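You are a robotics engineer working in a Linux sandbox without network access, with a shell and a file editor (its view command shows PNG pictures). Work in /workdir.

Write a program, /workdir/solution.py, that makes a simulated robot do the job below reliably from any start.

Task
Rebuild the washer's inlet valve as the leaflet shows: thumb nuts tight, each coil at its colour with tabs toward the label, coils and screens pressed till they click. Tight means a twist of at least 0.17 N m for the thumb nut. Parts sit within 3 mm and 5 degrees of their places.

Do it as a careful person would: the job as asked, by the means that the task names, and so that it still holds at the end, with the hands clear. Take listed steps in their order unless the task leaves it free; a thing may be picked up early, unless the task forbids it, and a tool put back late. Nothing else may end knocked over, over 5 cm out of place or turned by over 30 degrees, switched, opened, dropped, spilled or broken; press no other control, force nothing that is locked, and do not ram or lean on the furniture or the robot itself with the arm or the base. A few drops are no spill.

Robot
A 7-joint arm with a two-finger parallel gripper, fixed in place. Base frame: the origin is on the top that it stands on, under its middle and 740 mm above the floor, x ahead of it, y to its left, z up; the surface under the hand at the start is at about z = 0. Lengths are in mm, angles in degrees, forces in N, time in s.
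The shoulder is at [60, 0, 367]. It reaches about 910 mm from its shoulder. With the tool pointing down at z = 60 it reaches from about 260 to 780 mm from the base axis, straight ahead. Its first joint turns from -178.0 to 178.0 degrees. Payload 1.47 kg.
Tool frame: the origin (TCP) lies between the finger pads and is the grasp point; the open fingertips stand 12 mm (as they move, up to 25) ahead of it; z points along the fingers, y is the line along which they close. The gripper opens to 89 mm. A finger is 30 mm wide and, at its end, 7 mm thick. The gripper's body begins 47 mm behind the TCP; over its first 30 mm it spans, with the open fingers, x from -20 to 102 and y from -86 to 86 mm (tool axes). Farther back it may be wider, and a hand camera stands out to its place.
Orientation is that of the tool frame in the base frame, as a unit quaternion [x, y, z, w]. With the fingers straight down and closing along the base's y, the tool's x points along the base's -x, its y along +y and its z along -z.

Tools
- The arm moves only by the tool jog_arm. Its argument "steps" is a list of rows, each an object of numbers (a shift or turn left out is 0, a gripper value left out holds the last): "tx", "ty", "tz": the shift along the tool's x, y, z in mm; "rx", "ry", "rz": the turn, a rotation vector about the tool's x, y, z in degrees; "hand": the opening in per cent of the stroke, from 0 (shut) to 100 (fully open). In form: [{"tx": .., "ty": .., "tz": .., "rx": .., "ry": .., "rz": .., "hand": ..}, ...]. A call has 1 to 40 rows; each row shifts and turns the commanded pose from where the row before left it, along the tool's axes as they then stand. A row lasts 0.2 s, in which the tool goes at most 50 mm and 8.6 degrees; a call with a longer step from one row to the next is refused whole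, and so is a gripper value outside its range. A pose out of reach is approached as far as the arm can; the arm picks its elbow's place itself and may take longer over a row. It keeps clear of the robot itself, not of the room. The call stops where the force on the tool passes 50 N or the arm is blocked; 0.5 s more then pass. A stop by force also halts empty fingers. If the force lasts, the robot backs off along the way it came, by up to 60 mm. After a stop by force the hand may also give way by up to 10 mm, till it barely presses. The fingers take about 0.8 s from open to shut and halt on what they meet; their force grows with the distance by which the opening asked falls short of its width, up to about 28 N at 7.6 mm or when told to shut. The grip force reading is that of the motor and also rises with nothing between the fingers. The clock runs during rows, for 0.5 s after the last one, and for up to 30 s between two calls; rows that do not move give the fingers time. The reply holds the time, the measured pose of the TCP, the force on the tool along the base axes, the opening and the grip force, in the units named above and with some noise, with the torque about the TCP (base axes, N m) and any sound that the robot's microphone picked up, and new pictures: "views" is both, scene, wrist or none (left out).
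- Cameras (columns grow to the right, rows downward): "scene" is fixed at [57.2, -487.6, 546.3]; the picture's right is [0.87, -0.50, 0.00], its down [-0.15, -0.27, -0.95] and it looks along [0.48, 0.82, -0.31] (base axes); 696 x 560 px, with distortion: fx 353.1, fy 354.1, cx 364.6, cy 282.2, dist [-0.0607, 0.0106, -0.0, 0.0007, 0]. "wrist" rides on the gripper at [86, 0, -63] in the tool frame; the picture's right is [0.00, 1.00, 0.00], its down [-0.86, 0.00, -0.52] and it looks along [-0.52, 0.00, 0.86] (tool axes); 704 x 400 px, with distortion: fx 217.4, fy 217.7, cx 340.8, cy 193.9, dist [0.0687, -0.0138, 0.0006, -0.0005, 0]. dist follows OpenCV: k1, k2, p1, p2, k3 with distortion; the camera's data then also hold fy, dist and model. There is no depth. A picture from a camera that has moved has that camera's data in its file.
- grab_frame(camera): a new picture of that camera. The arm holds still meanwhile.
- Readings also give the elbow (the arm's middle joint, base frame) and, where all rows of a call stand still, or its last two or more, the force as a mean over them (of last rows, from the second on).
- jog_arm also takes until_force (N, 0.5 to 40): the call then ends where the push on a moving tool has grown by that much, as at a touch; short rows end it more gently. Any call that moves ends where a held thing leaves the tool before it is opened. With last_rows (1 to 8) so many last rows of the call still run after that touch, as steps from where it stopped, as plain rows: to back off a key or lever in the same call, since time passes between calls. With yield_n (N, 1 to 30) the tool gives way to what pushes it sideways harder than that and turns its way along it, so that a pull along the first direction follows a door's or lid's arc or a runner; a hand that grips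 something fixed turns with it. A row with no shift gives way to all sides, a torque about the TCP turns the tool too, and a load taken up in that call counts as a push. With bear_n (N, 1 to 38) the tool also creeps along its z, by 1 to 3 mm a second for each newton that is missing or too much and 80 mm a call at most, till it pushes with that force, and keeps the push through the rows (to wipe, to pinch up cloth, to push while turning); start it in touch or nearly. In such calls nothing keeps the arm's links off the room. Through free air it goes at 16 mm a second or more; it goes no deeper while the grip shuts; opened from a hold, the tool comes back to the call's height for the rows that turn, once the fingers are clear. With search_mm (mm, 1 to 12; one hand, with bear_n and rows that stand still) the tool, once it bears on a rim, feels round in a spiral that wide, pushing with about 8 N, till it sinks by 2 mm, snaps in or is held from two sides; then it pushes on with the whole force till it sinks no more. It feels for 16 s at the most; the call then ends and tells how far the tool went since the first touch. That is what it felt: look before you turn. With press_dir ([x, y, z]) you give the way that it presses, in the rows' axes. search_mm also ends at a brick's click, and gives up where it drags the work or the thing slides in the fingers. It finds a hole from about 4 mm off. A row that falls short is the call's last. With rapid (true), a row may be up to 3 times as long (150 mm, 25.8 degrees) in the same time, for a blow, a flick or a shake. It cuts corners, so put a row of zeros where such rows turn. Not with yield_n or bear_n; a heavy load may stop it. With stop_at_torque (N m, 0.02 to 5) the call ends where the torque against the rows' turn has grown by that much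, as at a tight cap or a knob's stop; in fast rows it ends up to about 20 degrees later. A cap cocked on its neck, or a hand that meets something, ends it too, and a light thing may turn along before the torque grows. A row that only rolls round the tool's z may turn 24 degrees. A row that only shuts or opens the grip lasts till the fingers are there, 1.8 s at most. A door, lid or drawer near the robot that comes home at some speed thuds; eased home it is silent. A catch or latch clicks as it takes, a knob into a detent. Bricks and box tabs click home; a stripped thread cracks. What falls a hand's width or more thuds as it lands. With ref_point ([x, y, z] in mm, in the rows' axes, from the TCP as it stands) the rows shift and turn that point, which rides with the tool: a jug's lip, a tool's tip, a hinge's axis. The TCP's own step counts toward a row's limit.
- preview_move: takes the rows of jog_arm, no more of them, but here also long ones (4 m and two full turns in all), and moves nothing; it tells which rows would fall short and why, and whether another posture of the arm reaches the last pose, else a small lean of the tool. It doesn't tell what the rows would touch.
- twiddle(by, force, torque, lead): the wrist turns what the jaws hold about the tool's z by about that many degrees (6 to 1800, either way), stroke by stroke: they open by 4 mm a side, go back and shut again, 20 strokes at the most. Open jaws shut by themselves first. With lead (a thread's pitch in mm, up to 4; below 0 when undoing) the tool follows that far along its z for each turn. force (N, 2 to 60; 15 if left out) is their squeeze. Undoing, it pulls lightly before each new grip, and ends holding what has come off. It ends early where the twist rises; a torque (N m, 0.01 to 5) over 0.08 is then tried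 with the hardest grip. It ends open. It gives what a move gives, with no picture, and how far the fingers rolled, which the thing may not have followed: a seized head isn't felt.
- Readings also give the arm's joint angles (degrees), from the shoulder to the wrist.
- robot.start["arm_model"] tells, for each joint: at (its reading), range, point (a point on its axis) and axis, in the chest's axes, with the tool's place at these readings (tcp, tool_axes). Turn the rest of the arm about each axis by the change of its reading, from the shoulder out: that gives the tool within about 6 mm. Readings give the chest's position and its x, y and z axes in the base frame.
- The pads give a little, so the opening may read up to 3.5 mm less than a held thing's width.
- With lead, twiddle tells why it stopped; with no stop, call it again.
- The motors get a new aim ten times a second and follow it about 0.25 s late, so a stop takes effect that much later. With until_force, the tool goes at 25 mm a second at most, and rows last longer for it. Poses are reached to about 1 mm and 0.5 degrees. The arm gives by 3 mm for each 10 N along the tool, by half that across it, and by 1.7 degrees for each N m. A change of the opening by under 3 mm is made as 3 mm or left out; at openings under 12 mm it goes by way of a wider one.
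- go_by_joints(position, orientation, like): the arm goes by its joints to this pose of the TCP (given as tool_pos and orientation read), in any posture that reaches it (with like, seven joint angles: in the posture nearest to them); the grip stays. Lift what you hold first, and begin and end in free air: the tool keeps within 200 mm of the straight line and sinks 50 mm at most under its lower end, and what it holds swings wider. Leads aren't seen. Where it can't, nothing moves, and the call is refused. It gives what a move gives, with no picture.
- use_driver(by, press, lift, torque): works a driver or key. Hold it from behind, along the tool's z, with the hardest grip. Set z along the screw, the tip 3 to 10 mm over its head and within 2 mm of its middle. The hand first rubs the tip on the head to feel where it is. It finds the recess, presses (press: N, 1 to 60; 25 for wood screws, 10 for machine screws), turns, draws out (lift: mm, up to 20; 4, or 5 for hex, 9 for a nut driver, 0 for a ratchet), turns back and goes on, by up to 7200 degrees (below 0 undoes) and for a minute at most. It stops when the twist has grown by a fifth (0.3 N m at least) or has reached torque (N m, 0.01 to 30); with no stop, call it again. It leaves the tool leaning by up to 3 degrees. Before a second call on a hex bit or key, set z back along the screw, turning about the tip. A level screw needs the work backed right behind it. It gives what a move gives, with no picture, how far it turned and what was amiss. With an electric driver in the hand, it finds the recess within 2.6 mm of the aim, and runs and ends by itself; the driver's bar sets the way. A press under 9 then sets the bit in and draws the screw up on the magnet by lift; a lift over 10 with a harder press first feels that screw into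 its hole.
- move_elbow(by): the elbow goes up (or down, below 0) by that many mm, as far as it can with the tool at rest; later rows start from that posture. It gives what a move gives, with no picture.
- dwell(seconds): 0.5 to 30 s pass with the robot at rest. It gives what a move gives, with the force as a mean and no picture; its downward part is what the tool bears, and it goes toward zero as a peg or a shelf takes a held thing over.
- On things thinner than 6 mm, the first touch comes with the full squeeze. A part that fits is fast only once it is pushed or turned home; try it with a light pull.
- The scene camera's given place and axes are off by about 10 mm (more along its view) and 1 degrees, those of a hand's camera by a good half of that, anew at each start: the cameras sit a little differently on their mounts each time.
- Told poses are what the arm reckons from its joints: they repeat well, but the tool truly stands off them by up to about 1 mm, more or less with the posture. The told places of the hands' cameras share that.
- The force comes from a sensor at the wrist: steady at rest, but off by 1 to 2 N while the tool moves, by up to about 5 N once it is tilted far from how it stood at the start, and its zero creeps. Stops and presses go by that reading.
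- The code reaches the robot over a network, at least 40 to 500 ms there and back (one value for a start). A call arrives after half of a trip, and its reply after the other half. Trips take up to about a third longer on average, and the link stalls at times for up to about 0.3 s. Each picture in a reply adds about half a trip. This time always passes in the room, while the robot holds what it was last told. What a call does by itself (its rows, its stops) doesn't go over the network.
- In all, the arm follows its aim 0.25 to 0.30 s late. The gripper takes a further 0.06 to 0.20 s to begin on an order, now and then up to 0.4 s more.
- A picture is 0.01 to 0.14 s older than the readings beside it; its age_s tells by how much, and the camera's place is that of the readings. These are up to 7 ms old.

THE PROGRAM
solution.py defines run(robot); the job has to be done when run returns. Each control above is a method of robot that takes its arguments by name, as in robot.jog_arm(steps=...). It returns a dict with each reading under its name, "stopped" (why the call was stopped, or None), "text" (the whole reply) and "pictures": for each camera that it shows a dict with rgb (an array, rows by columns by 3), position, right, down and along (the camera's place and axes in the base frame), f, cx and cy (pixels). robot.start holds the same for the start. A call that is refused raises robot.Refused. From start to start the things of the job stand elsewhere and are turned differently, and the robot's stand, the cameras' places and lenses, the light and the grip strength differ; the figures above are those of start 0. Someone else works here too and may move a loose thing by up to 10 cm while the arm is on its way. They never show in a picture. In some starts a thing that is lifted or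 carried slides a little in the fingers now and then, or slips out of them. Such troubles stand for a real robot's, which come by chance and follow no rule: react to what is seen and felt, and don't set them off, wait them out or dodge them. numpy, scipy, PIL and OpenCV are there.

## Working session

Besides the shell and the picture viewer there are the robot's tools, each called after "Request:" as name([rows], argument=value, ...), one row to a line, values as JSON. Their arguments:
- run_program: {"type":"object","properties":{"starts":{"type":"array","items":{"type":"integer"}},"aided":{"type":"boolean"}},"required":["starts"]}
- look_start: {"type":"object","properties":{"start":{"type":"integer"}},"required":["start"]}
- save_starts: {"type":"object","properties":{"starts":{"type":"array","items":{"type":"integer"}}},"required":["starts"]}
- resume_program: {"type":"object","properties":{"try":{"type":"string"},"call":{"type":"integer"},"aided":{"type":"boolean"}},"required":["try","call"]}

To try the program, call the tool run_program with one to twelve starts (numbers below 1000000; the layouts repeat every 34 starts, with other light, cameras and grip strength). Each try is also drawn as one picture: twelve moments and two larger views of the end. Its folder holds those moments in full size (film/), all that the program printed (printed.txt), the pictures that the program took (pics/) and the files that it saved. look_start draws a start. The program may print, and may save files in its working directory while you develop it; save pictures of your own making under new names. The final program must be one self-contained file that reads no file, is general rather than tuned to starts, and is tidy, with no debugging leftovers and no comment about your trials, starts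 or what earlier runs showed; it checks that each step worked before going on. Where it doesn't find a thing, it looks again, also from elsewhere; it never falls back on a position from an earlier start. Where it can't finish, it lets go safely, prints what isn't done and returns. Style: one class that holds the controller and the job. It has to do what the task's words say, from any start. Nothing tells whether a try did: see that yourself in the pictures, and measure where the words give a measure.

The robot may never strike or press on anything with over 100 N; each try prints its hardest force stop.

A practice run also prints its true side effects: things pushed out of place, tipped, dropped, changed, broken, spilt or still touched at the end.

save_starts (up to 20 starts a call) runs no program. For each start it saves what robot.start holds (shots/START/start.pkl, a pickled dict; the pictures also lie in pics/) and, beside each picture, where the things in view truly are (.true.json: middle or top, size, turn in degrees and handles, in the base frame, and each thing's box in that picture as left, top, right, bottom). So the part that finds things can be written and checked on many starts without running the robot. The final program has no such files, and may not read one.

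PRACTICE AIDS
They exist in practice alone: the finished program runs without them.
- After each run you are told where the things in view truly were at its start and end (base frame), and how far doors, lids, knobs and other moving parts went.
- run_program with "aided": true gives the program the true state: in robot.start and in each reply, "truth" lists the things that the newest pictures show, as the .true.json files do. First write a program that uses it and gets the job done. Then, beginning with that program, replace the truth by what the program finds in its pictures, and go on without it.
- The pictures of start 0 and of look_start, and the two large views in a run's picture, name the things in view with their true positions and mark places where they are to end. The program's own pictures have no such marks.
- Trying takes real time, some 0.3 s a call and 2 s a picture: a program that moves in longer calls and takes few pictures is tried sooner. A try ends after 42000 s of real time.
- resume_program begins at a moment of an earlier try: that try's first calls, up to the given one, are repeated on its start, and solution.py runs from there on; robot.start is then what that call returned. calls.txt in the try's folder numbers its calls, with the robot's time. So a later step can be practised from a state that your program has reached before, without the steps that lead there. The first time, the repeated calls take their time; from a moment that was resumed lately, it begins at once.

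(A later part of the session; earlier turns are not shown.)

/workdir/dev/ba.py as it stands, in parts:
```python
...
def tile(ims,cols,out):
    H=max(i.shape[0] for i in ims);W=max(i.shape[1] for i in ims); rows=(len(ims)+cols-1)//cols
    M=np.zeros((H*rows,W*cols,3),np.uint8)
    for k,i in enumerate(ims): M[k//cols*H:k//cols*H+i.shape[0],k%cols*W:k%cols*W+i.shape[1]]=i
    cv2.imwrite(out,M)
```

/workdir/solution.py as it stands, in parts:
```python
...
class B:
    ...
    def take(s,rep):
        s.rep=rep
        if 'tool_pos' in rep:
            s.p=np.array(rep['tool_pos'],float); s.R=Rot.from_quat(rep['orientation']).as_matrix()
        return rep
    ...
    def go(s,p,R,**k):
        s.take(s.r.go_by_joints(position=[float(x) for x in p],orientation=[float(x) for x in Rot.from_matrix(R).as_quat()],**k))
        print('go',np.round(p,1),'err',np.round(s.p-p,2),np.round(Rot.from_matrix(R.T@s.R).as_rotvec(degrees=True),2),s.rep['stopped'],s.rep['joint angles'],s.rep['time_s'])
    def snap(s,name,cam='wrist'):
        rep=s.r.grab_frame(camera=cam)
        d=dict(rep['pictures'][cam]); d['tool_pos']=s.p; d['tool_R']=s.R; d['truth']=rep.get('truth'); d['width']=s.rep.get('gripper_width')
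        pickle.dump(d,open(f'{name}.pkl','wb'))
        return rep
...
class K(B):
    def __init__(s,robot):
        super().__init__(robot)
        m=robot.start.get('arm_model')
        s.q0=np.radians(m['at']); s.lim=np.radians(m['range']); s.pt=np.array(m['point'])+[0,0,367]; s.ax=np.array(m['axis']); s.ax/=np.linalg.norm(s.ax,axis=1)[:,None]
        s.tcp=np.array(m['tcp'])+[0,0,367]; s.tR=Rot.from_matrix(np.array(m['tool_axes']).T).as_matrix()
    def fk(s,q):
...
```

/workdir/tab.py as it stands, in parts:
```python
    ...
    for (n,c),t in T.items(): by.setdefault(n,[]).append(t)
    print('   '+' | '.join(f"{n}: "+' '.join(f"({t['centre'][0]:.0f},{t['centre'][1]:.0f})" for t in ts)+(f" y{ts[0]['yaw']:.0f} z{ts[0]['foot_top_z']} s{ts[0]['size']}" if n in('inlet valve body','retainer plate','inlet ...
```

View /workdir/tmp/a.png

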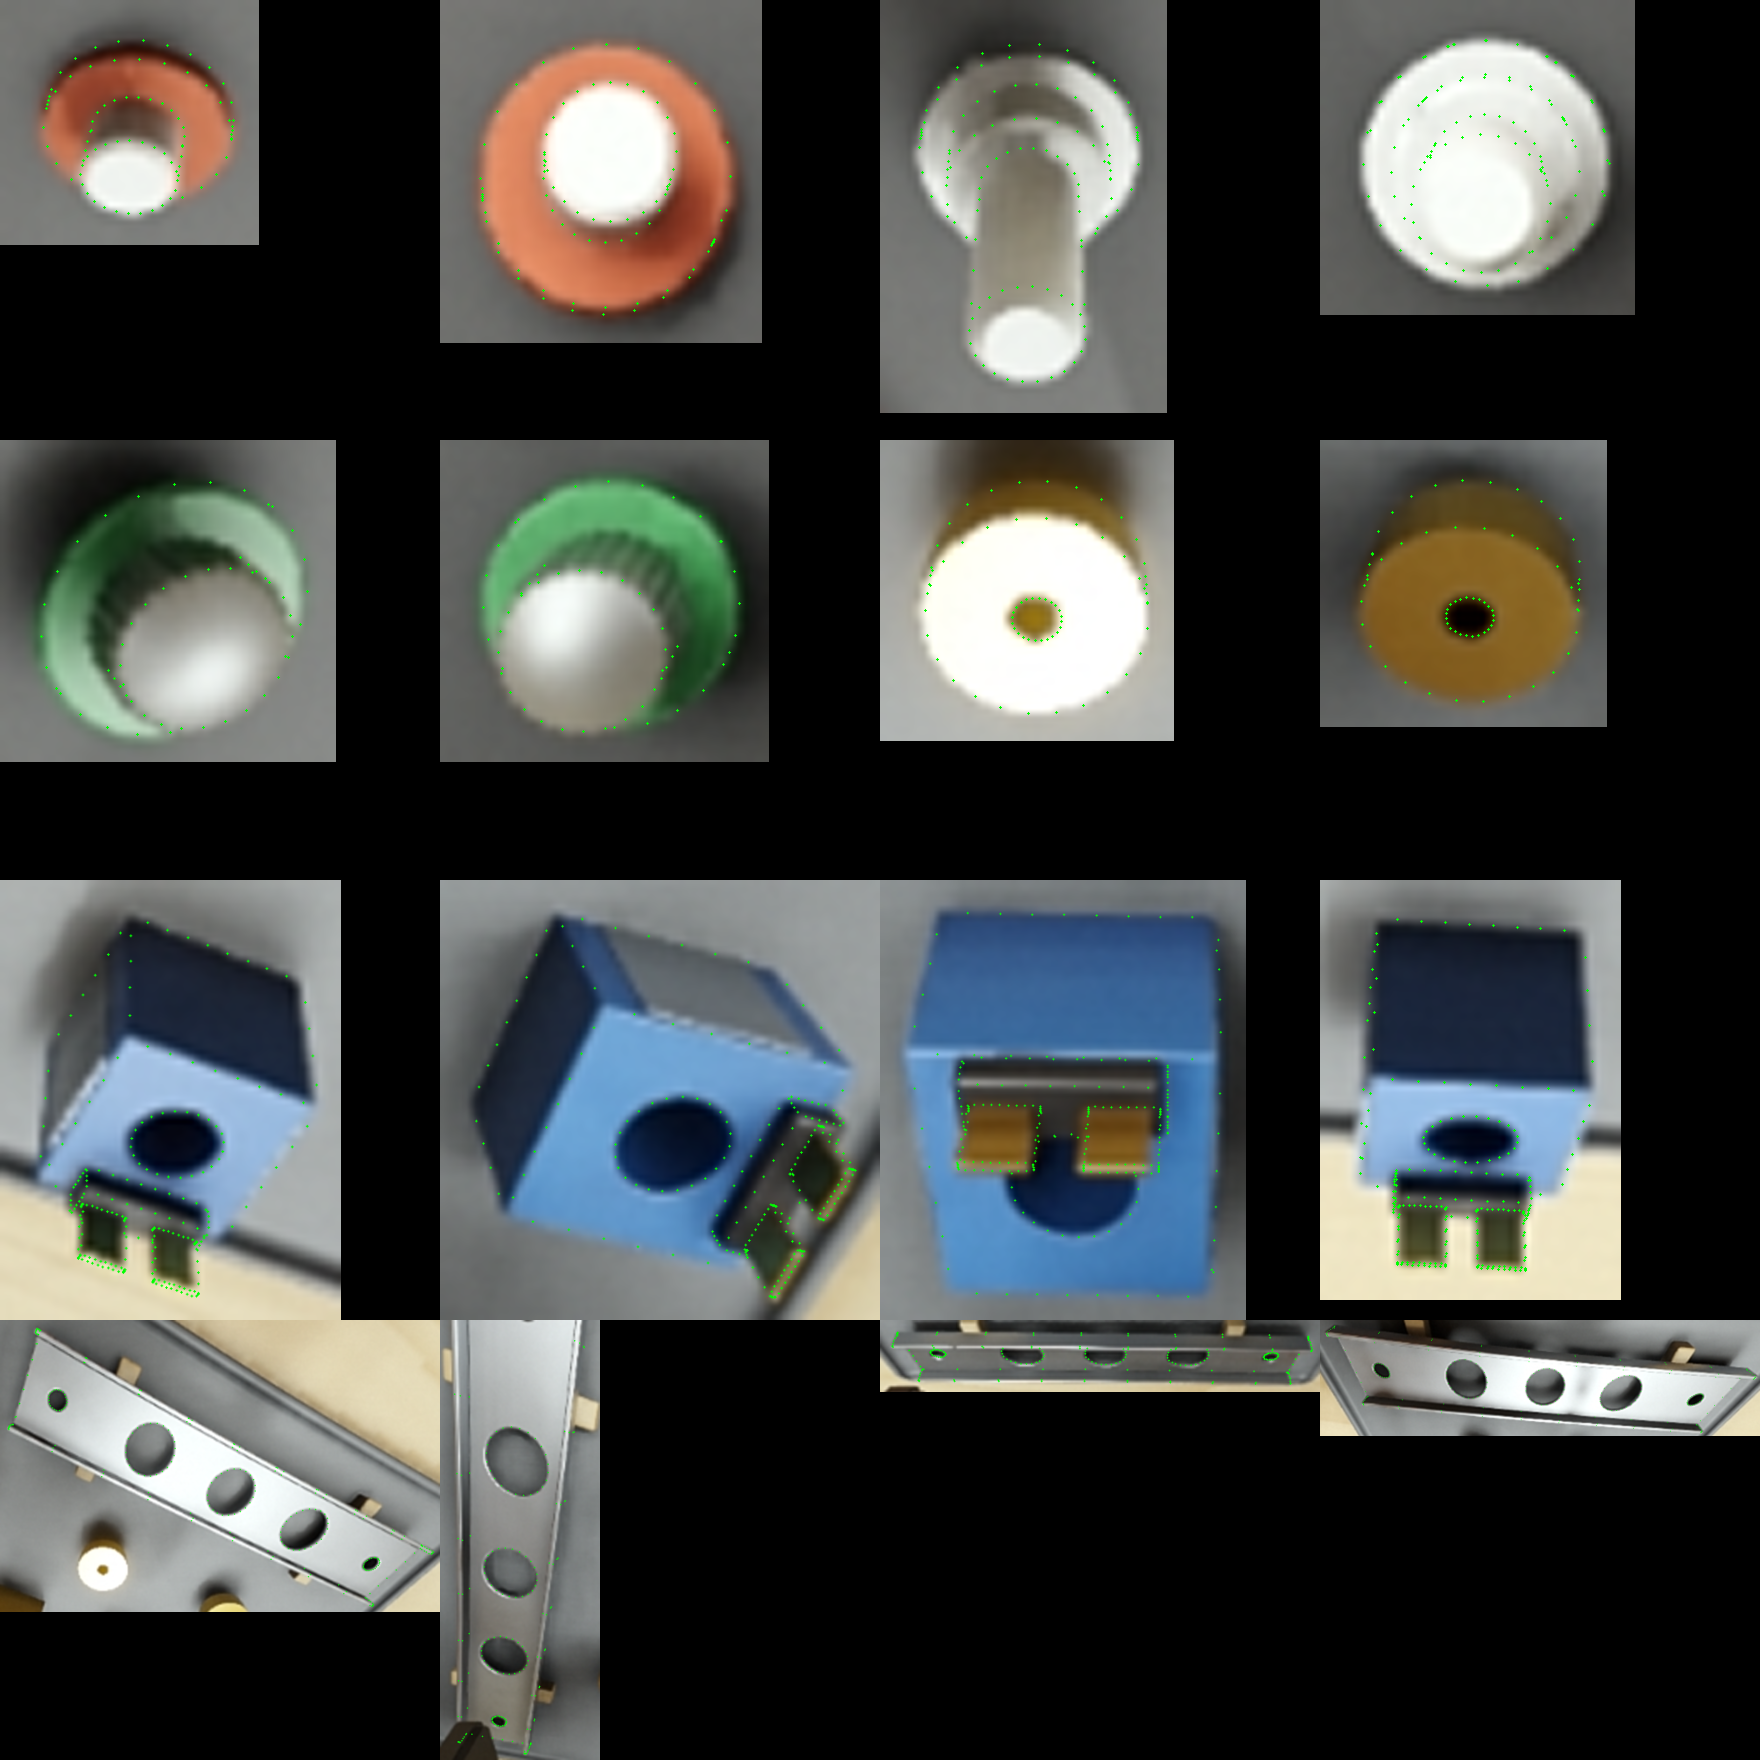

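```bash
cd /workdir/dev; cat > p1_geom.py <<'E'
"""Rebuilds a washer's inlet valve with a 7-joint arm and its wrist camera.

Lengths are in mm, angles in degrees and forces in N, in the base frame unless said otherwise.
"""
import re
from collections import namedtuple
from types import SimpleNamespace

import cv2
import numpy as np
from scipy.optimize import least_squares
from scipy.spatial.transform import Rotation

# --------------------------------------------------------------------------- shapes

X, Y, Z = np.eye(3)

# A thing is a named shape at a place p with axes R. A shape is a list of upright cylinders and
# boxes, given by two corners; one without height is a mark or a hole's edge.
Thing = namedtuple("Thing", "kind p R")
Solid = namedtuple("Solid", "round low high tint")


def cylinder(radius, z0, z1, x=0.0, y=0.0, tint=None):
    return Solid(True, np.array([x - radius, y - radius, z0], float),
                 np.array([x + radius, y + radius, z1], float), tint)


def box(x0, x1, y0, y1, z0, z1, tint=None):
    return Solid(False, np.array([x0, y0, z0], float), np.array([x1, y1, z1], float), tint)


CUPS, STUDS, PORTS = (-40.0, 0.0, 40.0), (-80.0, 80.0), (-32.0, 32.0)
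PORT_Y, LABEL_Y, LABEL_Z = 52.0, -45.2, 14.5
COLOURS = ("red", "yellow", "blue")
TRAY_FLOOR = 5.0

SHAPES = {
    "valve": [box(-100, 100, -61.5, 71.5, 0, 13.2), box(-62.6, 62.6, -60.2, -37.9, LABEL_Z, LABEL_Z)]
    + [box(x - 17, x + 17, LABEL_Y - 5.3, LABEL_Y + 5.3, LABEL_Z, LABEL_Z) for x in CUPS]
    + [cylinder(r, z0, z1, x) for x in CUPS for r, z0, z1 in ((17, 14, 47), (13.5, 47, 47))]
    + [cylinder(r, z0, z1, x, PORT_Y) for x in PORTS for r, z0, z1 in ((12.2, 36, 50), (9.85, 50, 50))]
    + [cylinder(r, z0, z1, x) for x in STUDS for r, z0, z1 in ((9, 14, 47), (2.5, 47, 61))],
    "diaphragm": [cylinder(12, 0, 3.8, tint="orange"), cylinder(6, 3.8, 12.3, tint="white")],
    "guide tube": [cylinder(12.4, 0, 3, tint="white"), cylinder(9, 3, 11.4, tint="white"),
                   cylinder(5.5, 11.4, 38.5, tint="white")],
    "retainer plate": [box(-93, 93, -16.8, 16.8, 0, 1.3), box(-93, 93, -16.8, -15.3, 1.3, 7.5),
                       box(-93, 93, 15.3, 16.8, 1.3, 7.5)]
    + [cylinder(10, 1.3, 1.3, x) for x in CUPS] + [cylinder(3.4, 1.3, 1.3, x) for x in STUDS],
    "thumb nut": [cylinder(6, 0, 7.6), cylinder(11.5, 7.6, 16.9, tint="brass"), cylinder(2.55, 16.9, 16.9)],
    "screen": [cylinder(8.8, 0, 8), cylinder(12.5, 8, 10.3, tint="green"), cylinder(7.7, 10.3, 20)],
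    **{colour + " coil": [box(-13.4, 13.4, -13.8, 13.8, 0, 24, tint=colour), cylinder(6, 24, 24),
                          box(-8.8, 8.8, -13.7, -8.6, 24, 27.9), box(2, 8.2, -11.7, -10.9, 27.9, 35.7),
                          box(-8.2, -2, -11.7, -10.9, 27.9, 35.7)] for colour in COLOURS},
}


def turn(vector):
    """The rotation matrix of a rotation vector."""
    return cv2.Rodrigues(np.radians(np.asarray(vector, float)))[0]


def turn_of(matrix):
    """The rotation vector of a rotation matrix."""
    return Rotation.from_matrix(matrix).as_rotvec(degrees=True)


def norm(vectors):
    return np.linalg.norm(vectors, axis=-1)


def heading(vector):
    return float(np.degrees(np.arctan2(vector[1], vector[0])))


def angle_between(a, b):
    return float(np.degrees(np.arccos(np.clip(a @ b, -1, 1))))


def wrap(angle):
    return (angle + 180) % 360 - 180


def grid(*axes):
    return np.stack(np.meshgrid(*axes, indexing="ij"), -1).reshape(-1, len(axes)).astype(float)


def spread(limit, step):
    count = int(round(limit / step))
    return np.arange(-count, count + 1) * step


def tool_axes(yaw, lean=0.0):
    """Fingers down, the camera looking along yaw; a positive lean swings the tips that way."""
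    return turn(Z * yaw) @ turn(-Y * lean) @ np.diag([-1.0, 1.0, -1.0])


def tip_reach(opening):
    """How far the fingertips stand ahead of the TCP: they swing on 50 mm links."""
    return float(np.sqrt(50 ** 2 - ((opening - 20) / 2) ** 2) - 25)


def hand_shape(opening):
    """The fingers and their links, in the tool frame."""
    tip, half, solids = tip_reach(opening), opening / 2, []
    for wide, outer, z0, z1 in ((15, 7, tip - 16, tip), (15, 13, tip - 38, tip - 16),
                                (16, 24, tip - 58, tip - 38), (18, 40, tip - 90, tip - 58)):
        solids += [box(-wide, wide, half, half + outer, z0, z1), box(-wide, wide, -half - outer, -half, z0, z1)]
    return solids


def outline(shape, eye, spacing):
    """Points on a shape's edges and silhouettes as seen from eye, with their tangents."""
    points, tangents = [], []

    def add_line(a, b):
        length = norm(b - a)
        count = int(min(length / spacing, 6 + length / (4 * spacing)))
        if count:
            points.append(a + (b - a) * ((np.arange(count) + 0.8) / (count + 0.6))[:, None])
            tangents.append(np.tile((b - a) / length, (count, 1)))

    for solid in shape:
        middle, half = (solid.low + solid.high) / 2, (solid.high - solid.low) / 2
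        levels = {solid.low[2], solid.high[2]}
        if solid.round:
            a = np.linspace(0, 2 * np.pi, max(10, int(2 * np.pi * half[0] / spacing)), endpoint=False)
            for z in levels:
                points.append(np.c_[middle[0] + half[0] * np.cos(a), middle[1] + half[0] * np.sin(a), 0 * a + z])
                tangents.append(np.c_[-np.sin(a), np.cos(a), 0 * a])
            towards = (eye - middle)[:2]
            a = np.arctan2(towards[1], towards[0]) + np.array([-1, 1]) * np.arccos(min(1, half[0] / norm(towards)))
            corners = middle[:2] + half[0] * np.c_[np.cos(a), np.sin(a)]
        else:
            corners = middle[:2] + half[:2] * np.array([[-1, -1], [1, -1], [1, 1], [-1, 1]])
            for z in levels:
                for i in range(4):
                    add_line(np.r_[corners[i - 1], z], np.r_[corners[i], z])
        for corner in corners:
            add_line(np.r_[corner, solid.low[2]], np.r_[corner, solid.high[2]])
    return np.vstack(points), np.vstack(tangents)


def hidden(shape, points, eye, grow):
    """Which points the shape, grown by a margin, hides from eye."""
    sight = eye - points
    sight[np.abs(sight) < 1e-9] = 1e-9
    result = np.zeros(len(points), bool)
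    for solid in shape:
        if solid.low[2] == solid.high[2]:
            continue
        a, b = (solid.low - grow - points) / sight, (solid.high + grow - points) / sight
        enter, leave = np.minimum(a, b), np.maximum(a, b)
        if solid.round:
            radius = (solid.high[0] - solid.low[0]) / 2 + grow
            offset = (points - (solid.low + solid.high) / 2)[:, :2]
            square, mixed = (sight[:, :2] ** 2).sum(1), (offset * sight[:, :2]).sum(1)
            root = np.sqrt(np.maximum(mixed ** 2 - square * ((offset ** 2).sum(1) - radius ** 2), 0))
            enter[:, :2], leave[:, :2] = ((-mixed - root) / square)[:, None], ((-mixed + root) / square)[:, None]
        result |= np.maximum(enter.max(1), 0) < np.minimum(leave.min(1), 1)
    return result


def distance(shape, points):
    """The signed distance of each point from a shape."""
    result = np.full(len(points), np.inf)
    for solid in shape:
        offset, half = np.abs(points - (solid.low + solid.high) / 2), (solid.high - solid.low) / 2
        excess = np.c_[norm(offset[:, :2]) - half[0], offset[:, 2] - half[2]] if solid.round else offset - half
        result = np.minimum(result, norm(np.maximum(excess, 0)) + np.minimum(excess.max(1), 0))
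    return result


# --------------------------------------------------------------------------- pictures

def make_view(picture, mount):
    """A picture with its corrected camera and its edge directions."""
    smooth = cv2.GaussianBlur(picture["rgb"].astype(np.float32), (0, 0), 0.6)
    dx, dy = (cv2.Sobel(smooth, -1, *order, scale=1 / 8) for order in ((1, 0), (0, 1)))
    xx, yy, xy = (dx * dx).sum(2), (dy * dy).sum(2), (dx * dy).sum(2)
    view = SimpleNamespace(
        rgb=smooth, edges=np.dstack([xx - yy, 2 * xy]) / (xx + yy + 60)[..., None], cover=[],
        told_p=np.array(picture["position"], float),
        told_R=turn(turn_of(np.array([picture["right"], picture["down"], picture["along"]], float).T)),
        focal=np.array([picture["f"], picture.get("fy", picture["f"])]),
        centre=np.array([picture["cx"], picture["cy"]]), dist=np.array(picture.get("dist", np.zeros(5)), float))
    remount(view, mount)
    return view


def remount(view, mount):
    view.p, view.R = view.told_p + view.told_R @ mount[:3], view.told_R @ turn(mount[3:])


def project(view, points):
    """Pixels of points; those behind or far beside the camera land outside the picture."""
    local = (points - view.p) @ view.R
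    depth = np.maximum(local[..., 2], 1e-3)
    x, y = local[..., 0] / depth, local[..., 1] / depth
    r2 = x * x + y * y
    k1, k2, p1, p2, k3 = view.dist
    gain = 1 + r2 * (k1 + r2 * (k2 + r2 * k3))
    pixels = np.stack([x * gain + 2 * p1 * x * y + p2 * (r2 + 2 * x * x),
                       y * gain + 2 * p2 * x * y + p1 * (r2 + 2 * y * y)], -1) * view.focal + view.centre
    pixels[r2 > 3.6] = -100
    return pixels


def in_picture(view, pixels, margin=4):
    return ((pixels > margin) & (pixels < np.array(view.rgb.shape[1::-1]) - 1 - margin)).all(-1)


def sample(image, pixels, mode=cv2.INTER_LINEAR):
    return cv2.remap(image, pixels.astype(np.float32), None, mode)


def unobstructed(view, points, others=()):
    """Which points lie in the picture, clear of the fingers and of the other things."""
    clear = in_picture(view, project(view, points))
    for shape, p, R in view.cover + [(SHAPES[other.kind], other.p, other.R) for other in others]:
        clear &= ~hidden(shape, (points - p) @ R, (view.p - p) @ R, 0.4)
    return clear


def seen_edges(view, thing, others=(), spacing=2.0):
    """A thing's visible edge points and their normals in the picture."""
    shape, eye = SHAPES[thing.kind], (view.p - thing.p) @ thing.R
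    points, tangents = outline(shape, eye, spacing)
    keep = ~hidden(shape, points, eye, -0.25)
    points, tangents = points[keep] @ thing.R.T + thing.p, tangents[keep] @ thing.R.T
    keep = unobstructed(view, points, others)
    along = project(view, points[keep] + 0.1 * tangents[keep]) - project(view, points[keep])
    return points[keep], along[:, ::-1] * [1, -1] / (norm(along)[:, None] + 1e-9)


def edge_scores(view, thing, shifts, others=(), spacing=2.0):
    """For each shift of a thing, how well its edges lie on the picture's (about 0 to 1)."""
    points, normals = seen_edges(view, thing, others, spacing)
    if len(points) < 12:
        return np.zeros(len(shifts))
    doubled = np.c_[normals[:, 0] ** 2 - normals[:, 1] ** 2, 2 * normals[:, 0] * normals[:, 1]]
    found = sample(view.edges, project(view, points + np.asarray(shifts)[:, None]))
    return (found * doubled).sum(2).mean(1)


def edge_score(view, thing, others=()):
    return float(edge_scores(view, thing, np.zeros((1, 3)), others)[0])


def best_shift(view, guesses, shifts, others=(), spacing=3.0):
    """The best of several guesses at a thing, each tried at all the shifts."""
    scores = np.array([edge_scores(view, guess, shifts, others, spacing) for guess in guesses])
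    i, j = np.unravel_index(scores.argmax(), scores.shape)
    return guesses[i]._replace(p=guesses[i].p + shifts[j])


def nearest_edges(view, pixels, normals, reach):
    """Offsets along the normals to the best edge within reach, and weights for them."""
    steps = np.arange(-reach - 0.5, reach + 0.51, 0.25)
    profile = sample(view.rgb, pixels[:, None] + normals[:, None] * steps[:, None], cv2.INTER_CUBIC)
    slope, steps = norm(profile[:, 4:] - profile[:, :-4]), steps[3:-3]
    before, here, after = slope[:, :-2], slope[:, 1:-1], slope[:, 2:]
    merit = np.sqrt(here) * ((here >= before) & (here > after) & (here > 6)) * np.exp(-0.7 * (steps / reach) ** 2)
    best = np.arange(len(pixels)), merit.argmax(1)
    bend = np.minimum(before[best] - 2 * here[best] + after[best], -1e-6)
    offsets = steps[best[1]] + np.clip(0.125 * (before[best] - after[best]) / bend, -0.25, 0.25)
    return offsets, (merit[best] > 0) * here[best] / (here[best] + 12)


def fit(view, thing, shift_play, turn_play, others=(), axes=np.eye(3), reaches=(2.5, 2.0, 1.5, 1.25)):
    """Fits a thing's edges to the picture's. The plays say how freely it may move along or about the axes."""
    play, moved = np.r_[shift_play, turn_play] + 1e-6, np.zeros(6)
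    for reach in reaches:
        points, normals = seen_edges(view, thing, others)
        if len(points) < 12:
            break
        pixels, pivot = project(view, points), points.mean(0)
        offsets, weights = nearest_edges(view, pixels, normals, reach)
        motions = list(axes.T) + [np.cross(np.radians(axis), points - pivot) for axis in axes.T]
        slopes = np.array([((project(view, points + 0.01 * m) - pixels) * normals).sum(1) * 100 for m in motions]).T
        step = np.zeros(6)
        for scale in (reach, reach / 2, reach / 3, reach / 4):
            trust = weights / (1 + ((offsets - slopes @ step) / scale) ** 2)
            step = np.linalg.solve(slopes.T * trust @ slopes + np.diag(play ** -2.0),
                                   slopes.T * trust @ offsets - moved / play ** 2)
        moved += step
        spin = turn(axes @ step[3:])
        thing = thing._replace(p=pivot + spin @ (thing.p - pivot) + axes @ step[:3], R=spin @ thing.R)
    return thing


E
cat > p3_arm.py <<'E'
# --------------------------------------------------------------------------- the robot

CAMERA_AT, CAMERA_ALONG = np.array([86.0, 0.0, -63.0]), np.array([-0.517, 0.0, 0.856])


class ValveBuilder:
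    """Drives the arm and rebuilds the valve."""

    def __init__(self, robot):
        self.robot = robot
        self.note(robot.start)
        self.aim_p, self.aim_R = self.p, self.R
        model, chest = robot.start["arm_model"], np.array(robot.start["chest position"], float)
        self.joint_zero, self.joint_range = np.array(model["at"]), np.array(model["range"])
        self.joint_points, self.joint_axes = np.array(model["point"]) + chest, np.array(model["axis"])
        self.zero_p, self.zero_R = np.array(model["tcp"]) + chest, np.array(model["tool_axes"]).T
        self.shoulder = self.joint_points[0]
        self.mount = np.zeros(6)
        self.valve = None
        self.loose, self.fitted, self.furniture = [], [], []
        self.held = None

    # ----------------------------------------------------------------------- kinematics

    def forward(self, joints):
        """The tool's pose and the joints' points and axes at these joint angles."""
        R, p, points, axes = np.eye(3), np.zeros(3), [], []
        for point, axis, angle in zip(self.joint_points, self.joint_axes, joints - self.joint_zero):
            points.append(R @ point + p)
            axes.append(R @ axis)
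            spin = turn(axis * angle)
            p, R = p + R @ (point - spin @ point), R @ spin
        return R @ self.zero_p + p, R @ self.zero_R, np.array(points), np.array(axes)

    def posture(self, p, R):
        """Joint angles for a pose with the elbow straight up, or None if it's beyond easy reach."""
        joints = np.array([heading(p - 247 * R[:, 2] - self.shoulder), 10, 0, 115, 0, 55, 0])
        joints[6] = wrap(heading(self.forward(joints)[1][:, 1]) - heading(R[:, 1]))
        free = [0, 1, 3, 4, 5, 6]
        for _ in range(40):
            now_p, now_R, points, axes = self.forward(joints)
            error = np.r_[p - now_p, 200 * cv2.Rodrigues(R @ now_R.T)[0].ravel()]
            if norm(error) < 0.3:
                joints[6] = wrap(joints[6])
                room = np.minimum(joints - self.joint_range[:, 0], self.joint_range[:, 1] - joints)
                return joints if room.min() > 2 and joints[3] > 44 else None
            slopes = np.vstack([np.cross(axes, now_p - points).T, 200 * axes.T])[:, free]
            step = np.degrees(np.linalg.solve(slopes.T @ slopes + 50 * np.eye(6), slopes.T @ error))
            joints[free] += step * min(1, 20 / np.abs(step).max())
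        return None

    # ----------------------------------------------------------------------- moving

    def note(self, reply):
        self.reply = reply
        self.p, self.R = np.array(reply["tool_pos"], float), Rotation.from_quat(reply["orientation"]).as_matrix()
        self.opening = reply["gripper_width"]
        return reply

    def rows_to(self, p, R, step, turn_step=8.0):
        shift, spin = p - self.aim_p, turn_of(self.aim_R.T @ R)
        count = int(max(1, np.ceil(norm(shift) / step), np.ceil(norm(spin) / turn_step)))
        rows = [np.r_[shift @ (self.aim_R @ turn(spin * i / count)), spin] / count for i in range(count)]
        return [dict(zip(("tx", "ty", "tz", "rx", "ry", "rz"), map(float, row))) for row in rows]

    def glide(self, p, R=None, step=30.0, settle=0, **options):
        """Moves the tool in a straight line; says whether it got there without a stop."""
        R = self.aim_R if R is None else R
        rows = self.rows_to(p, R, step) + [{}] * settle
        for first in range(0, len(rows), 40):
            if self.note(self.robot.jog_arm(steps=rows[first:first + 40], **options))["stopped"]:
                way = (p - self.aim_p) / max(norm(p - self.aim_p), 1e-6)
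                self.aim_p = self.aim_p + way * (way @ (self.p - self.aim_p))
                self.adopt_pose(1.5, 0.7)
                return False
        self.aim_p, self.aim_R = p, R
        return True

    def adopt_pose(self, shift=0.0, angle=0.0):
        """Takes the measured pose as the commanded one where they differ by more than this."""
        if norm(self.p - self.aim_p) > shift:
            self.aim_p = self.p
        if norm(turn_of(self.aim_R.T @ self.R)) > angle:
            self.aim_R = self.R

    def swing(self, p, R):
        """Goes through free air to a pose, elbow up; says whether it got there."""
        joints = self.posture(p, R)
        if joints is None:
            return False
        try:
            self.note(self.robot.go_by_joints(position=p.tolist(), like=joints.tolist(),
                                              orientation=Rotation.from_matrix(R).as_quat().tolist()))
        except self.robot.Refused:
            return False
        self.aim_p, self.aim_R = p, R
        self.adopt_pose(4, 2)
        return not self.reply["stopped"] and norm(self.p - p) < 4

    def set_opening(self, width):
        self.note(self.robot.jog_arm(steps=[{"hand": float(np.clip(width / 0.89, 0, 100))}]))

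    def rest(self):
        self.note(self.robot.dwell(seconds=0.5))

    # ----------------------------------------------------------------------- looking

    def look(self):
        """A wrist picture, taken once the arm is still."""
        self.note(self.robot.jog_arm(steps=[{}], views="wrist"))
        view = make_view(self.reply["pictures"]["wrist"], self.mount)
        view.cover = [(hand_shape(self.opening), self.p, self.R)]
        return view

    def look_at(self, target, range_, roll, lean):
        """A picture with target in its middle; roll 0 looks back toward the robot."""
        R = tool_axes(heading(self.shoulder - target) + roll, lean)
        return self.look() if self.swing(target - R @ (CAMERA_AT + range_ * CAMERA_ALONG), R) else None

    def match_valve(self, view, span, yaw_span):
        """The valve fitted to a picture, searched for within span of where it's thought to be."""
        guess, others = self.valve, self.fitted + self.in_hand()
        for shifts, yaws in ((grid(spread(span, 2), spread(span, 2), spread(span / 2, 6)), spread(yaw_span, 2)),
                             (grid(spread(2, 1), spread(2, 1), spread(4, 2)), spread(1, 1))):
            guesses = [guess._replace(R=turn(Z * yaw) @ guess.R) for yaw in yaws]
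            guess = best_shift(view, guesses, shifts, others, 5.0)
        return fit(view, guess, [5, 5, 5], [1, 1, 2], others, reaches=(3, 2.5, 2, 1.5, 1.25, 1))

    def calibrate(self):
        """Views the valve from several sides to find both its place and the camera's true seat."""
        sightings = []
        for range_, roll, lean in ((190, 0, -10), (160, 100, 0), (150, 130, -25), (150, 20, 5), (150, -70, -25),
                                   (160, -110, 0), (180, -40, 0), (180, 60, -15), (200, 150, -10)):
            view = self.look_at(self.valve.p + 45 * Z, range_, roll, lean)
            if view is None:
                continue
            seen = self.match_valve(view, 16 if len(sightings) < 2 else 8, 2 if sightings else 8)
            if edge_score(view, seen, self.fitted) < 0.3:
                continue
            sightings.append((view, (seen.p - view.p) @ view.R, view.R.T @ seen.R))

            def misfit(x):
                errors, R = [x[:3] / 5, x[3:6] / 0.6, x[9:11] / 0.08], turn(x[9:] * [1, 1, 0]) @ turn(Z * x[11])
                for each, local_p, local_R in sightings:
                    remount(each, x[:6])
                    errors += [(each.p + each.R @ (local_p + 40 * local_R[:, 2]) - x[6:9] - 40 * R[:, 2]) / 0.25,
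                               turn_of(each.R @ local_R @ R.T) / 0.12]
                return np.concatenate(errors)

            solved = least_squares(misfit, np.r_[self.mount, seen.p, 0, 0, heading(seen.R[:, 0])], loss="soft_l1",
                                   f_scale=2)
            self.mount, self.valve = solved.x[:6], Thing("valve", solved.x[6:9], turn(Z * solved.x[11]))
            log('calib', edge_score(view, seen), self.mount, self.valve.p, solved.x[9:], np.abs(solved.fun).max())
            if np.abs(solved.fun).max() > 8:
                sightings.pop(int(np.abs(solved.fun[8:]).argmax() // 6))
            elif len(sightings) >= 6:
                break
        return len(sightings) >= 4

    def in_hand(self):
        """The held part where it now is, as a list of none or one."""
        return [Thing(self.held.kind, self.p + self.R @ self.held.p, self.R @ self.held.R)] if self.held else []

E
cat > devlog.py <<'E'

import pickle, time
_LOG = open('log.txt', 'w')
def _f(a):
    if isinstance(a, Thing): return f'<{a.kind} {_f(a.p)} z{_f(a.R[:,2])} yaw{heading(a.R[:,0]):.1f}>'
    if isinstance(a, np.ndarray): return '[' + ' '.join(f'{x:.2f}' for x in a.ravel()) + ']'
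    if isinstance(a, (float, np.floating)): return f'{a:.2f}'
    if isinstance(a, (list, tuple)) and a and not isinstance(a[0], (int,str)): return '(' + ', '.join(_f(x) for x in a) + ')'
    return str(a)
def log(*a):
    _LOG.write(f'#{Spy.n} ' + ' '.join(_f(x) for x in a) + '\n'); _LOG.flush()
class Spy:
    n = 0; job = None
    KNOWN = {'stopped','text','time_s','tool_pos','orientation','force','wrist_torque','gripper_width','finger_force','joint angles','elbow','chest position','chest axes','truth','pictures',"joints allow a turn about the tool's z of",'mean force'}
    def __init__(s, r):
        s.r = r; s.start = r.start; s.Refused = r.Refused; s.f = open('spy.txt', 'w'); s.truth = r.start.get('truth')
    def __getattr__(s, name):
        def call(**k):
            Spy.n += 1
            d = {a: b for a, b in k.items() if a not in ('steps', 'orientation', 'like', 'position')}
            if 'steps' in k:
                d['n'] = len(k['steps'])
                for key in ('tx','ty','tz','rx','ry','rz'):
                    v = sum(r.get(key, 0) for r in k['steps'])
                    if abs(v) > 0.005: d[key] = round(v, 2)
                h = [round(r['hand']) for r in k['steps'] if 'hand' in r]
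                if h: d['hand'] = h[-1]
            if 'position' in k: d['p'] = _f(np.array(k['position']))
            ds = ' '.join(f'{a}={b}' for a, b in d.items())
            try: rep = getattr(s.r, name)(**k)
            except s.r.Refused as x:
                s.f.write(f'#{Spy.n} {name} {ds} REFUSED {x}\n'); s.f.flush(); raise
            extra = {a: b for a, b in rep.items() if a not in s.KNOWN and not a.startswith('stopped in')}
            st = (rep.get('stopped') or '').replace("; the commanded pose now lies on the row's line, as far along as the tool got", '').replace('the force on the tool changed by as much as was asked', 'force')
            s.f.write(f"#{Spy.n} {rep.get('time_s')} {name} {ds} -> {rep.get('tool_pos')} F{rep.get('force')} T{rep.get('wrist_torque')} w{rep.get('gripper_width')} g{rep.get('finger_force')} {st} {extra or ''}" + (f" J{rep.get('joint angles')}" if name in ('go_by_joints','twiddle') else '') + '\n'); s.f.flush()
            if rep.get('pictures'):
                s.truth = rep.get('truth')
                j = Spy.job
                state = {a: [tuple(t) for t in getattr(j, a)] for a in ('loose', 'fitted', 'furniture')} if j else {}
                if j: state.update(mount=j.mount, valve=j.valve and tuple(j.valve), held=j.held and tuple(j.held))
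                pickle.dump((dict(rep), state), open(f'v{Spy.n:04d}.pkl', 'wb'))
            return rep
        return call
E
cat > t1.py <<'E'
GR={'diaphragm':(12,5.6,12),'guide tube':(11,16,0),'retainer plate':(34,1.0,0),'thumb nut':(23,8.5,0),'screen':(15.5,12,0),'coil':(28,9,0)}
def run(robot):
    robot=Spy(robot); b=ValveBuilder(robot); Spy.job=b
    T=robot.start['truth']; v=T[0]; R=turn(Z*v['yaw']); z0=v['foot_top_z'][0]
    b.valve=Thing('valve',np.r_[v['centre'][:2],z0]-5*R[:,1]+[5,-6,4],turn(Z*3)@R)
    b.glide(b.p+Z*(380-b.p[2]))
    sc=robot.start['pictures']['scene']
    for yaw in (0,90):
        if b.swing(sc['position']+np.array(sc['along'])*[1,1,0]*300-Z*190,tool_axes(heading(sc['along'])+yaw,0)):
            b.set_opening(24); b.note(robot.jog_arm(steps=[{}],views='scene'))
    b.set_opening(89)
    b.calibrate()
    V=b.valve; z0=V.p[2]
    def things(n): return [Thing(n.replace('inlet screen','screen'),np.r_[t['centre'][:2],z0+(13 if 'plate' in n else 5)],turn(Z*t['yaw'])) for t in T if t['name']==n]
    def truth(n): log('truth',[(t['centre'],t['yaw'],t['tilt'],t['foot_top_z']) for t in robot.truth if t['name'].endswith(n)])
    def pick(t):
        w,h,_=GR['coil' if 'coil' in t.kind else t.kind]; fixed='coil' in t.kind or 'plate' in t.kind
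        def pose(t,lean):
            yaw=heading(b.shoulder-t.p)
            if fixed: yaw=min((heading(t.R[:,0]),heading(-t.R[:,0])),key=lambda a:abs(wrap(a-yaw)))
            R=tool_axes(yaw,lean)
            return t.p+Z*(h+(10.5*np.tan(np.radians(abs(lean))) if t.kind in('diaphragm','screen') else 0))-R[:,2]*tip_reach(w),R
        lean=next(l for l in (0,-5,-10,-15,-20,-25) if b.posture(*pose(t,l)) is not None)
        p,R=pose(t,lean); b.swing(p+Z*110,R); b.set_opening(w+20); b.glide(p+Z*45)
        view=b.look(); t2=fit(view,best_shift(view,[t],grid(spread(4,.7),spread(4,.7),[0])),[3,3,.15],[0,0,3*fixed])
        log('pick',t,t2,edge_score(view,t2),lean); p,R=pose(t2,lean)
        b.glide(p+Z*30,R); b.glide(p,step=5,until_force=4)
        view=b.look(); t3=fit(view,t2,[3,3,.15],[0,0,3*fixed]); log('low',t3.p-t2.p,edge_score(view,t3))
        b.set_opening(max(0,w-9)); 
        b.held=Thing(t.kind,(t3.p-b.p)@b.R*[1,0,1],b.R.T@t3.R)
        b.glide(p+Z*15,step=5); b.glide(np.r_[p[:2],z0+150]); inhand()
    def inhand():
        view=b.look(); g=b.in_hand()[0]; s=fit(view,g,[2,.5,2],[.5,4,.5],axes=b.R)
        log('inhand',(s.p-g.p)@b.R,turn_of(s.R@g.R.T)@b.R,edge_score(view,g),edge_score(view,s),b.opening); return view
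    def over(x,y,z,gap):
        k=b.held.kind; P=V.p+V.R@[x,y,z]
        if 'coil' in k: Rs=[V.R]
        elif 'plate' in k: Rs=[V.R,V.R@turn(Z*180)]
        else:
            h=heading(b.held.R.T[:,0]); Rs=[V.R@turn(Z*(a-h)) for a in (0,180)]
        def pose(Rp): R=Rp@b.held.R.T; return P+Z*gap-R@b.held.p,R
        p,R=min((pose(r) for r in Rs),key=lambda a:999 if b.posture(*a) is None else abs(b.posture(*a)[6]))
        b.swing(np.r_[p[:2],max(p[2]+10,z0+150)],R); b.glide(p,step=15); view=inhand()
        s=fit(view,V,[2,2,2],[.1,.1,.5],b.fitted+b.in_hand()); log('valve',s.p+s.R@[x,y,z]-P,turn_of(s.R@V.R.T),edge_score(view,s,b.fitted+b.in_hand()))
        return p-Z*gap,Thing(k,P,R@b.held.R)
    def leave(t,w):
        b.set_opening(w); b.held=None; b.glide(b.aim_p+Z*30,step=10); view=b.look(); truth(t.kind)
        s=fit(view,t,[2,2,2],[3,3,3],b.fitted+[V]*('dia' not in t.kind and 'tube' not in t.kind)); log('seat',(s.p-t.p)@V.R,turn_of(s.R@t.R.T),edge_score(view,s)); b.fitted.append(t)
        b.glide(np.r_[b.aim_p[:2],z0+150])
    def push(p,f,more,step=1):
        b.glide(p-Z*more,step=step,until_force=f); log('push',f,b.p-p,b.reply['force'])
    for x,t in zip(CUPS,things('diaphragm')):
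        pick(t); p,s=over(x,0,40,16); push(p,3,2); leave(s,22)
    for x,t in zip(CUPS,things('guide tube')):
        pick(t); p,s=over(x,0,44,16); push(p,4,4); leave(s,22)
    pick(things('retainer plate')[0]); p,s=over(0,0,47,42); b.glide(p+Z*18,step=4,until_force=3); inhand(); push(p,4,4); leave(s,46)
    for x,t in zip(STUDS,things('thumb nut')):
        pick(t); p,s=over(x,0,48.5,20); push(p,4,4); b.look(); truth('nut')
        b.set_opening(33); b.held=None; b.look(); truth('nut')
        h=b.p[2]-p[2]; R=tool_axes(heading(-b.R[:,0])); b.glide(b.aim_p+Z*20); q=s.p+Z*(h+9+25); b.glide(q+Z*20,R); b.glide(q,step=4,until_force=3)
        for i in range(3):
            b.note(robot.twiddle(by=1080,lead=0.8,torque=0.24,force=15)); log(b.reply['text']); b.adopt_pose(); stop=b.reply['stopped']; b.look(); truth('nut')
            if stop: break
        leave(s,34)
    for x,t in zip(PORTS,things('inlet screen')):
        pick(t); p,s=over(x,PORT_Y,42,16); push(p,4,4); push(p,15,8); push(p,25,12); push(p,38,14); leave(s,26)
    for x,c in zip(CUPS,COLOURS):
        pick(things(c+' coil')[0]); p,s=over(x,0,55.5,35); push(p,4,4); push(p,15,8); push(p,25,12); push(p,38,14); leave(s,38)
E
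cat p1_geom.py p3_arm.py devlog.py t1.py > ../solution.py
```

```text
(no output)
```

Request:
run_program(starts=[19], aided=true)

```text
start 19: the program ran to its end; ended at 862 s after 327 calls; force stops 0; side effects: none; picture: runs/008_start19/film.png
truly, at the start (base frame, mm): inlet valve body middle [512.0, -87.0, 23.0], turned -160.0 degrees; diaphragm middle [268.0, 72.0, 4.0], turned -40.0 degrees; guide tube middle [303.0, 114.0, 18.0], turned -40.0 degrees; diaphragm middle [310.0, 36.0, 4.0], turned -40.0 degrees; guide tube middle [345.0, 79.0, 18.0], turned -40.0 degrees; diaphragm middle [352.0, 1.0, 4.0], turned -40.0 degrees; guide tube middle [388.0, 43.0, 18.0], turned -40.0 degrees; retainer plate middle [758.0, -180.0, 10.0], turned -35.0 degrees; thumb nut middle [698.0, -205.0, 6.0], turned -35.0 degrees; thumb nut middle [755.0, -246.0, 6.0], turned -35.0 degrees; red coil middle [748.0, -308.0, 16.0], turned -35.0 degrees; yellow coil middle [642.0, -233.0, 16.0], turned -35.0 degrees; blue coil middle [695.0, -270.0, 16.0], turned -35.0 degrees; inlet screen middle [358.0, 140.0, 9.0], turned -40.0 degrees; inlet screen middle [404.0, 101.0, 9.0], turned -40.0 degrees; inlet valve leaflet middle [499.0, 274.0, 125.0], turned -36.0 degrees
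truly, at the end (base frame, mm): inlet valve body middle [512.0, -87.0, 23.0], turned -161.0 degrees; guide tube middle [549.0, -69.0, 57.0], turned -47.0 degrees; guide tube middle [511.0, -83.0, 57.0], turned -36.0 degrees; guide tube middle [473.0, -96.0, 57.0], turned -28.0 degrees; retainer plate middle [511.0, -83.0, 44.0], turned 19.0 degrees; thumb nut middle [586.0, -56.0, 50.0], turned -16.0 degrees; thumb nut middle [435.0, -109.0, 50.0], turned -6.0 degrees; red coil middle [549.0, -69.0, 67.0], turned -161.0 degrees; yellow coil middle [511.0, -83.0, 67.0], turned -160.0 degrees; blue coil middle [473.0, -96.0, 67.0], turned -160.0 degrees; inlet screen middle [558.0, -121.0, 46.0], turned -48.0 degrees; inlet screen middle [497.0, -142.0, 46.0], turned -36.0 degrees; diaphragm tray middle [345.0, 78.0, -3.0], turned -40.0 degrees; coil tray middle [727.0, -225.0, -1.0], turned -35.0 degrees; small red t-shirt middle [785.0, 21.0, 23.0], its own corners (two of the hem, then the upper outer ends) [[797.0, 53.0, 1.0], [775.0, 37.0, -6.0], [682.0, 32.0, -6.0], [879.0, -22.0, -6.0]], the middle of its top edge [770.0, -23.0, -6.0], 22% lying open; inlet valve leaflet middle [499.0, 274.0, 125.0], turned -36.0 degrees
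```

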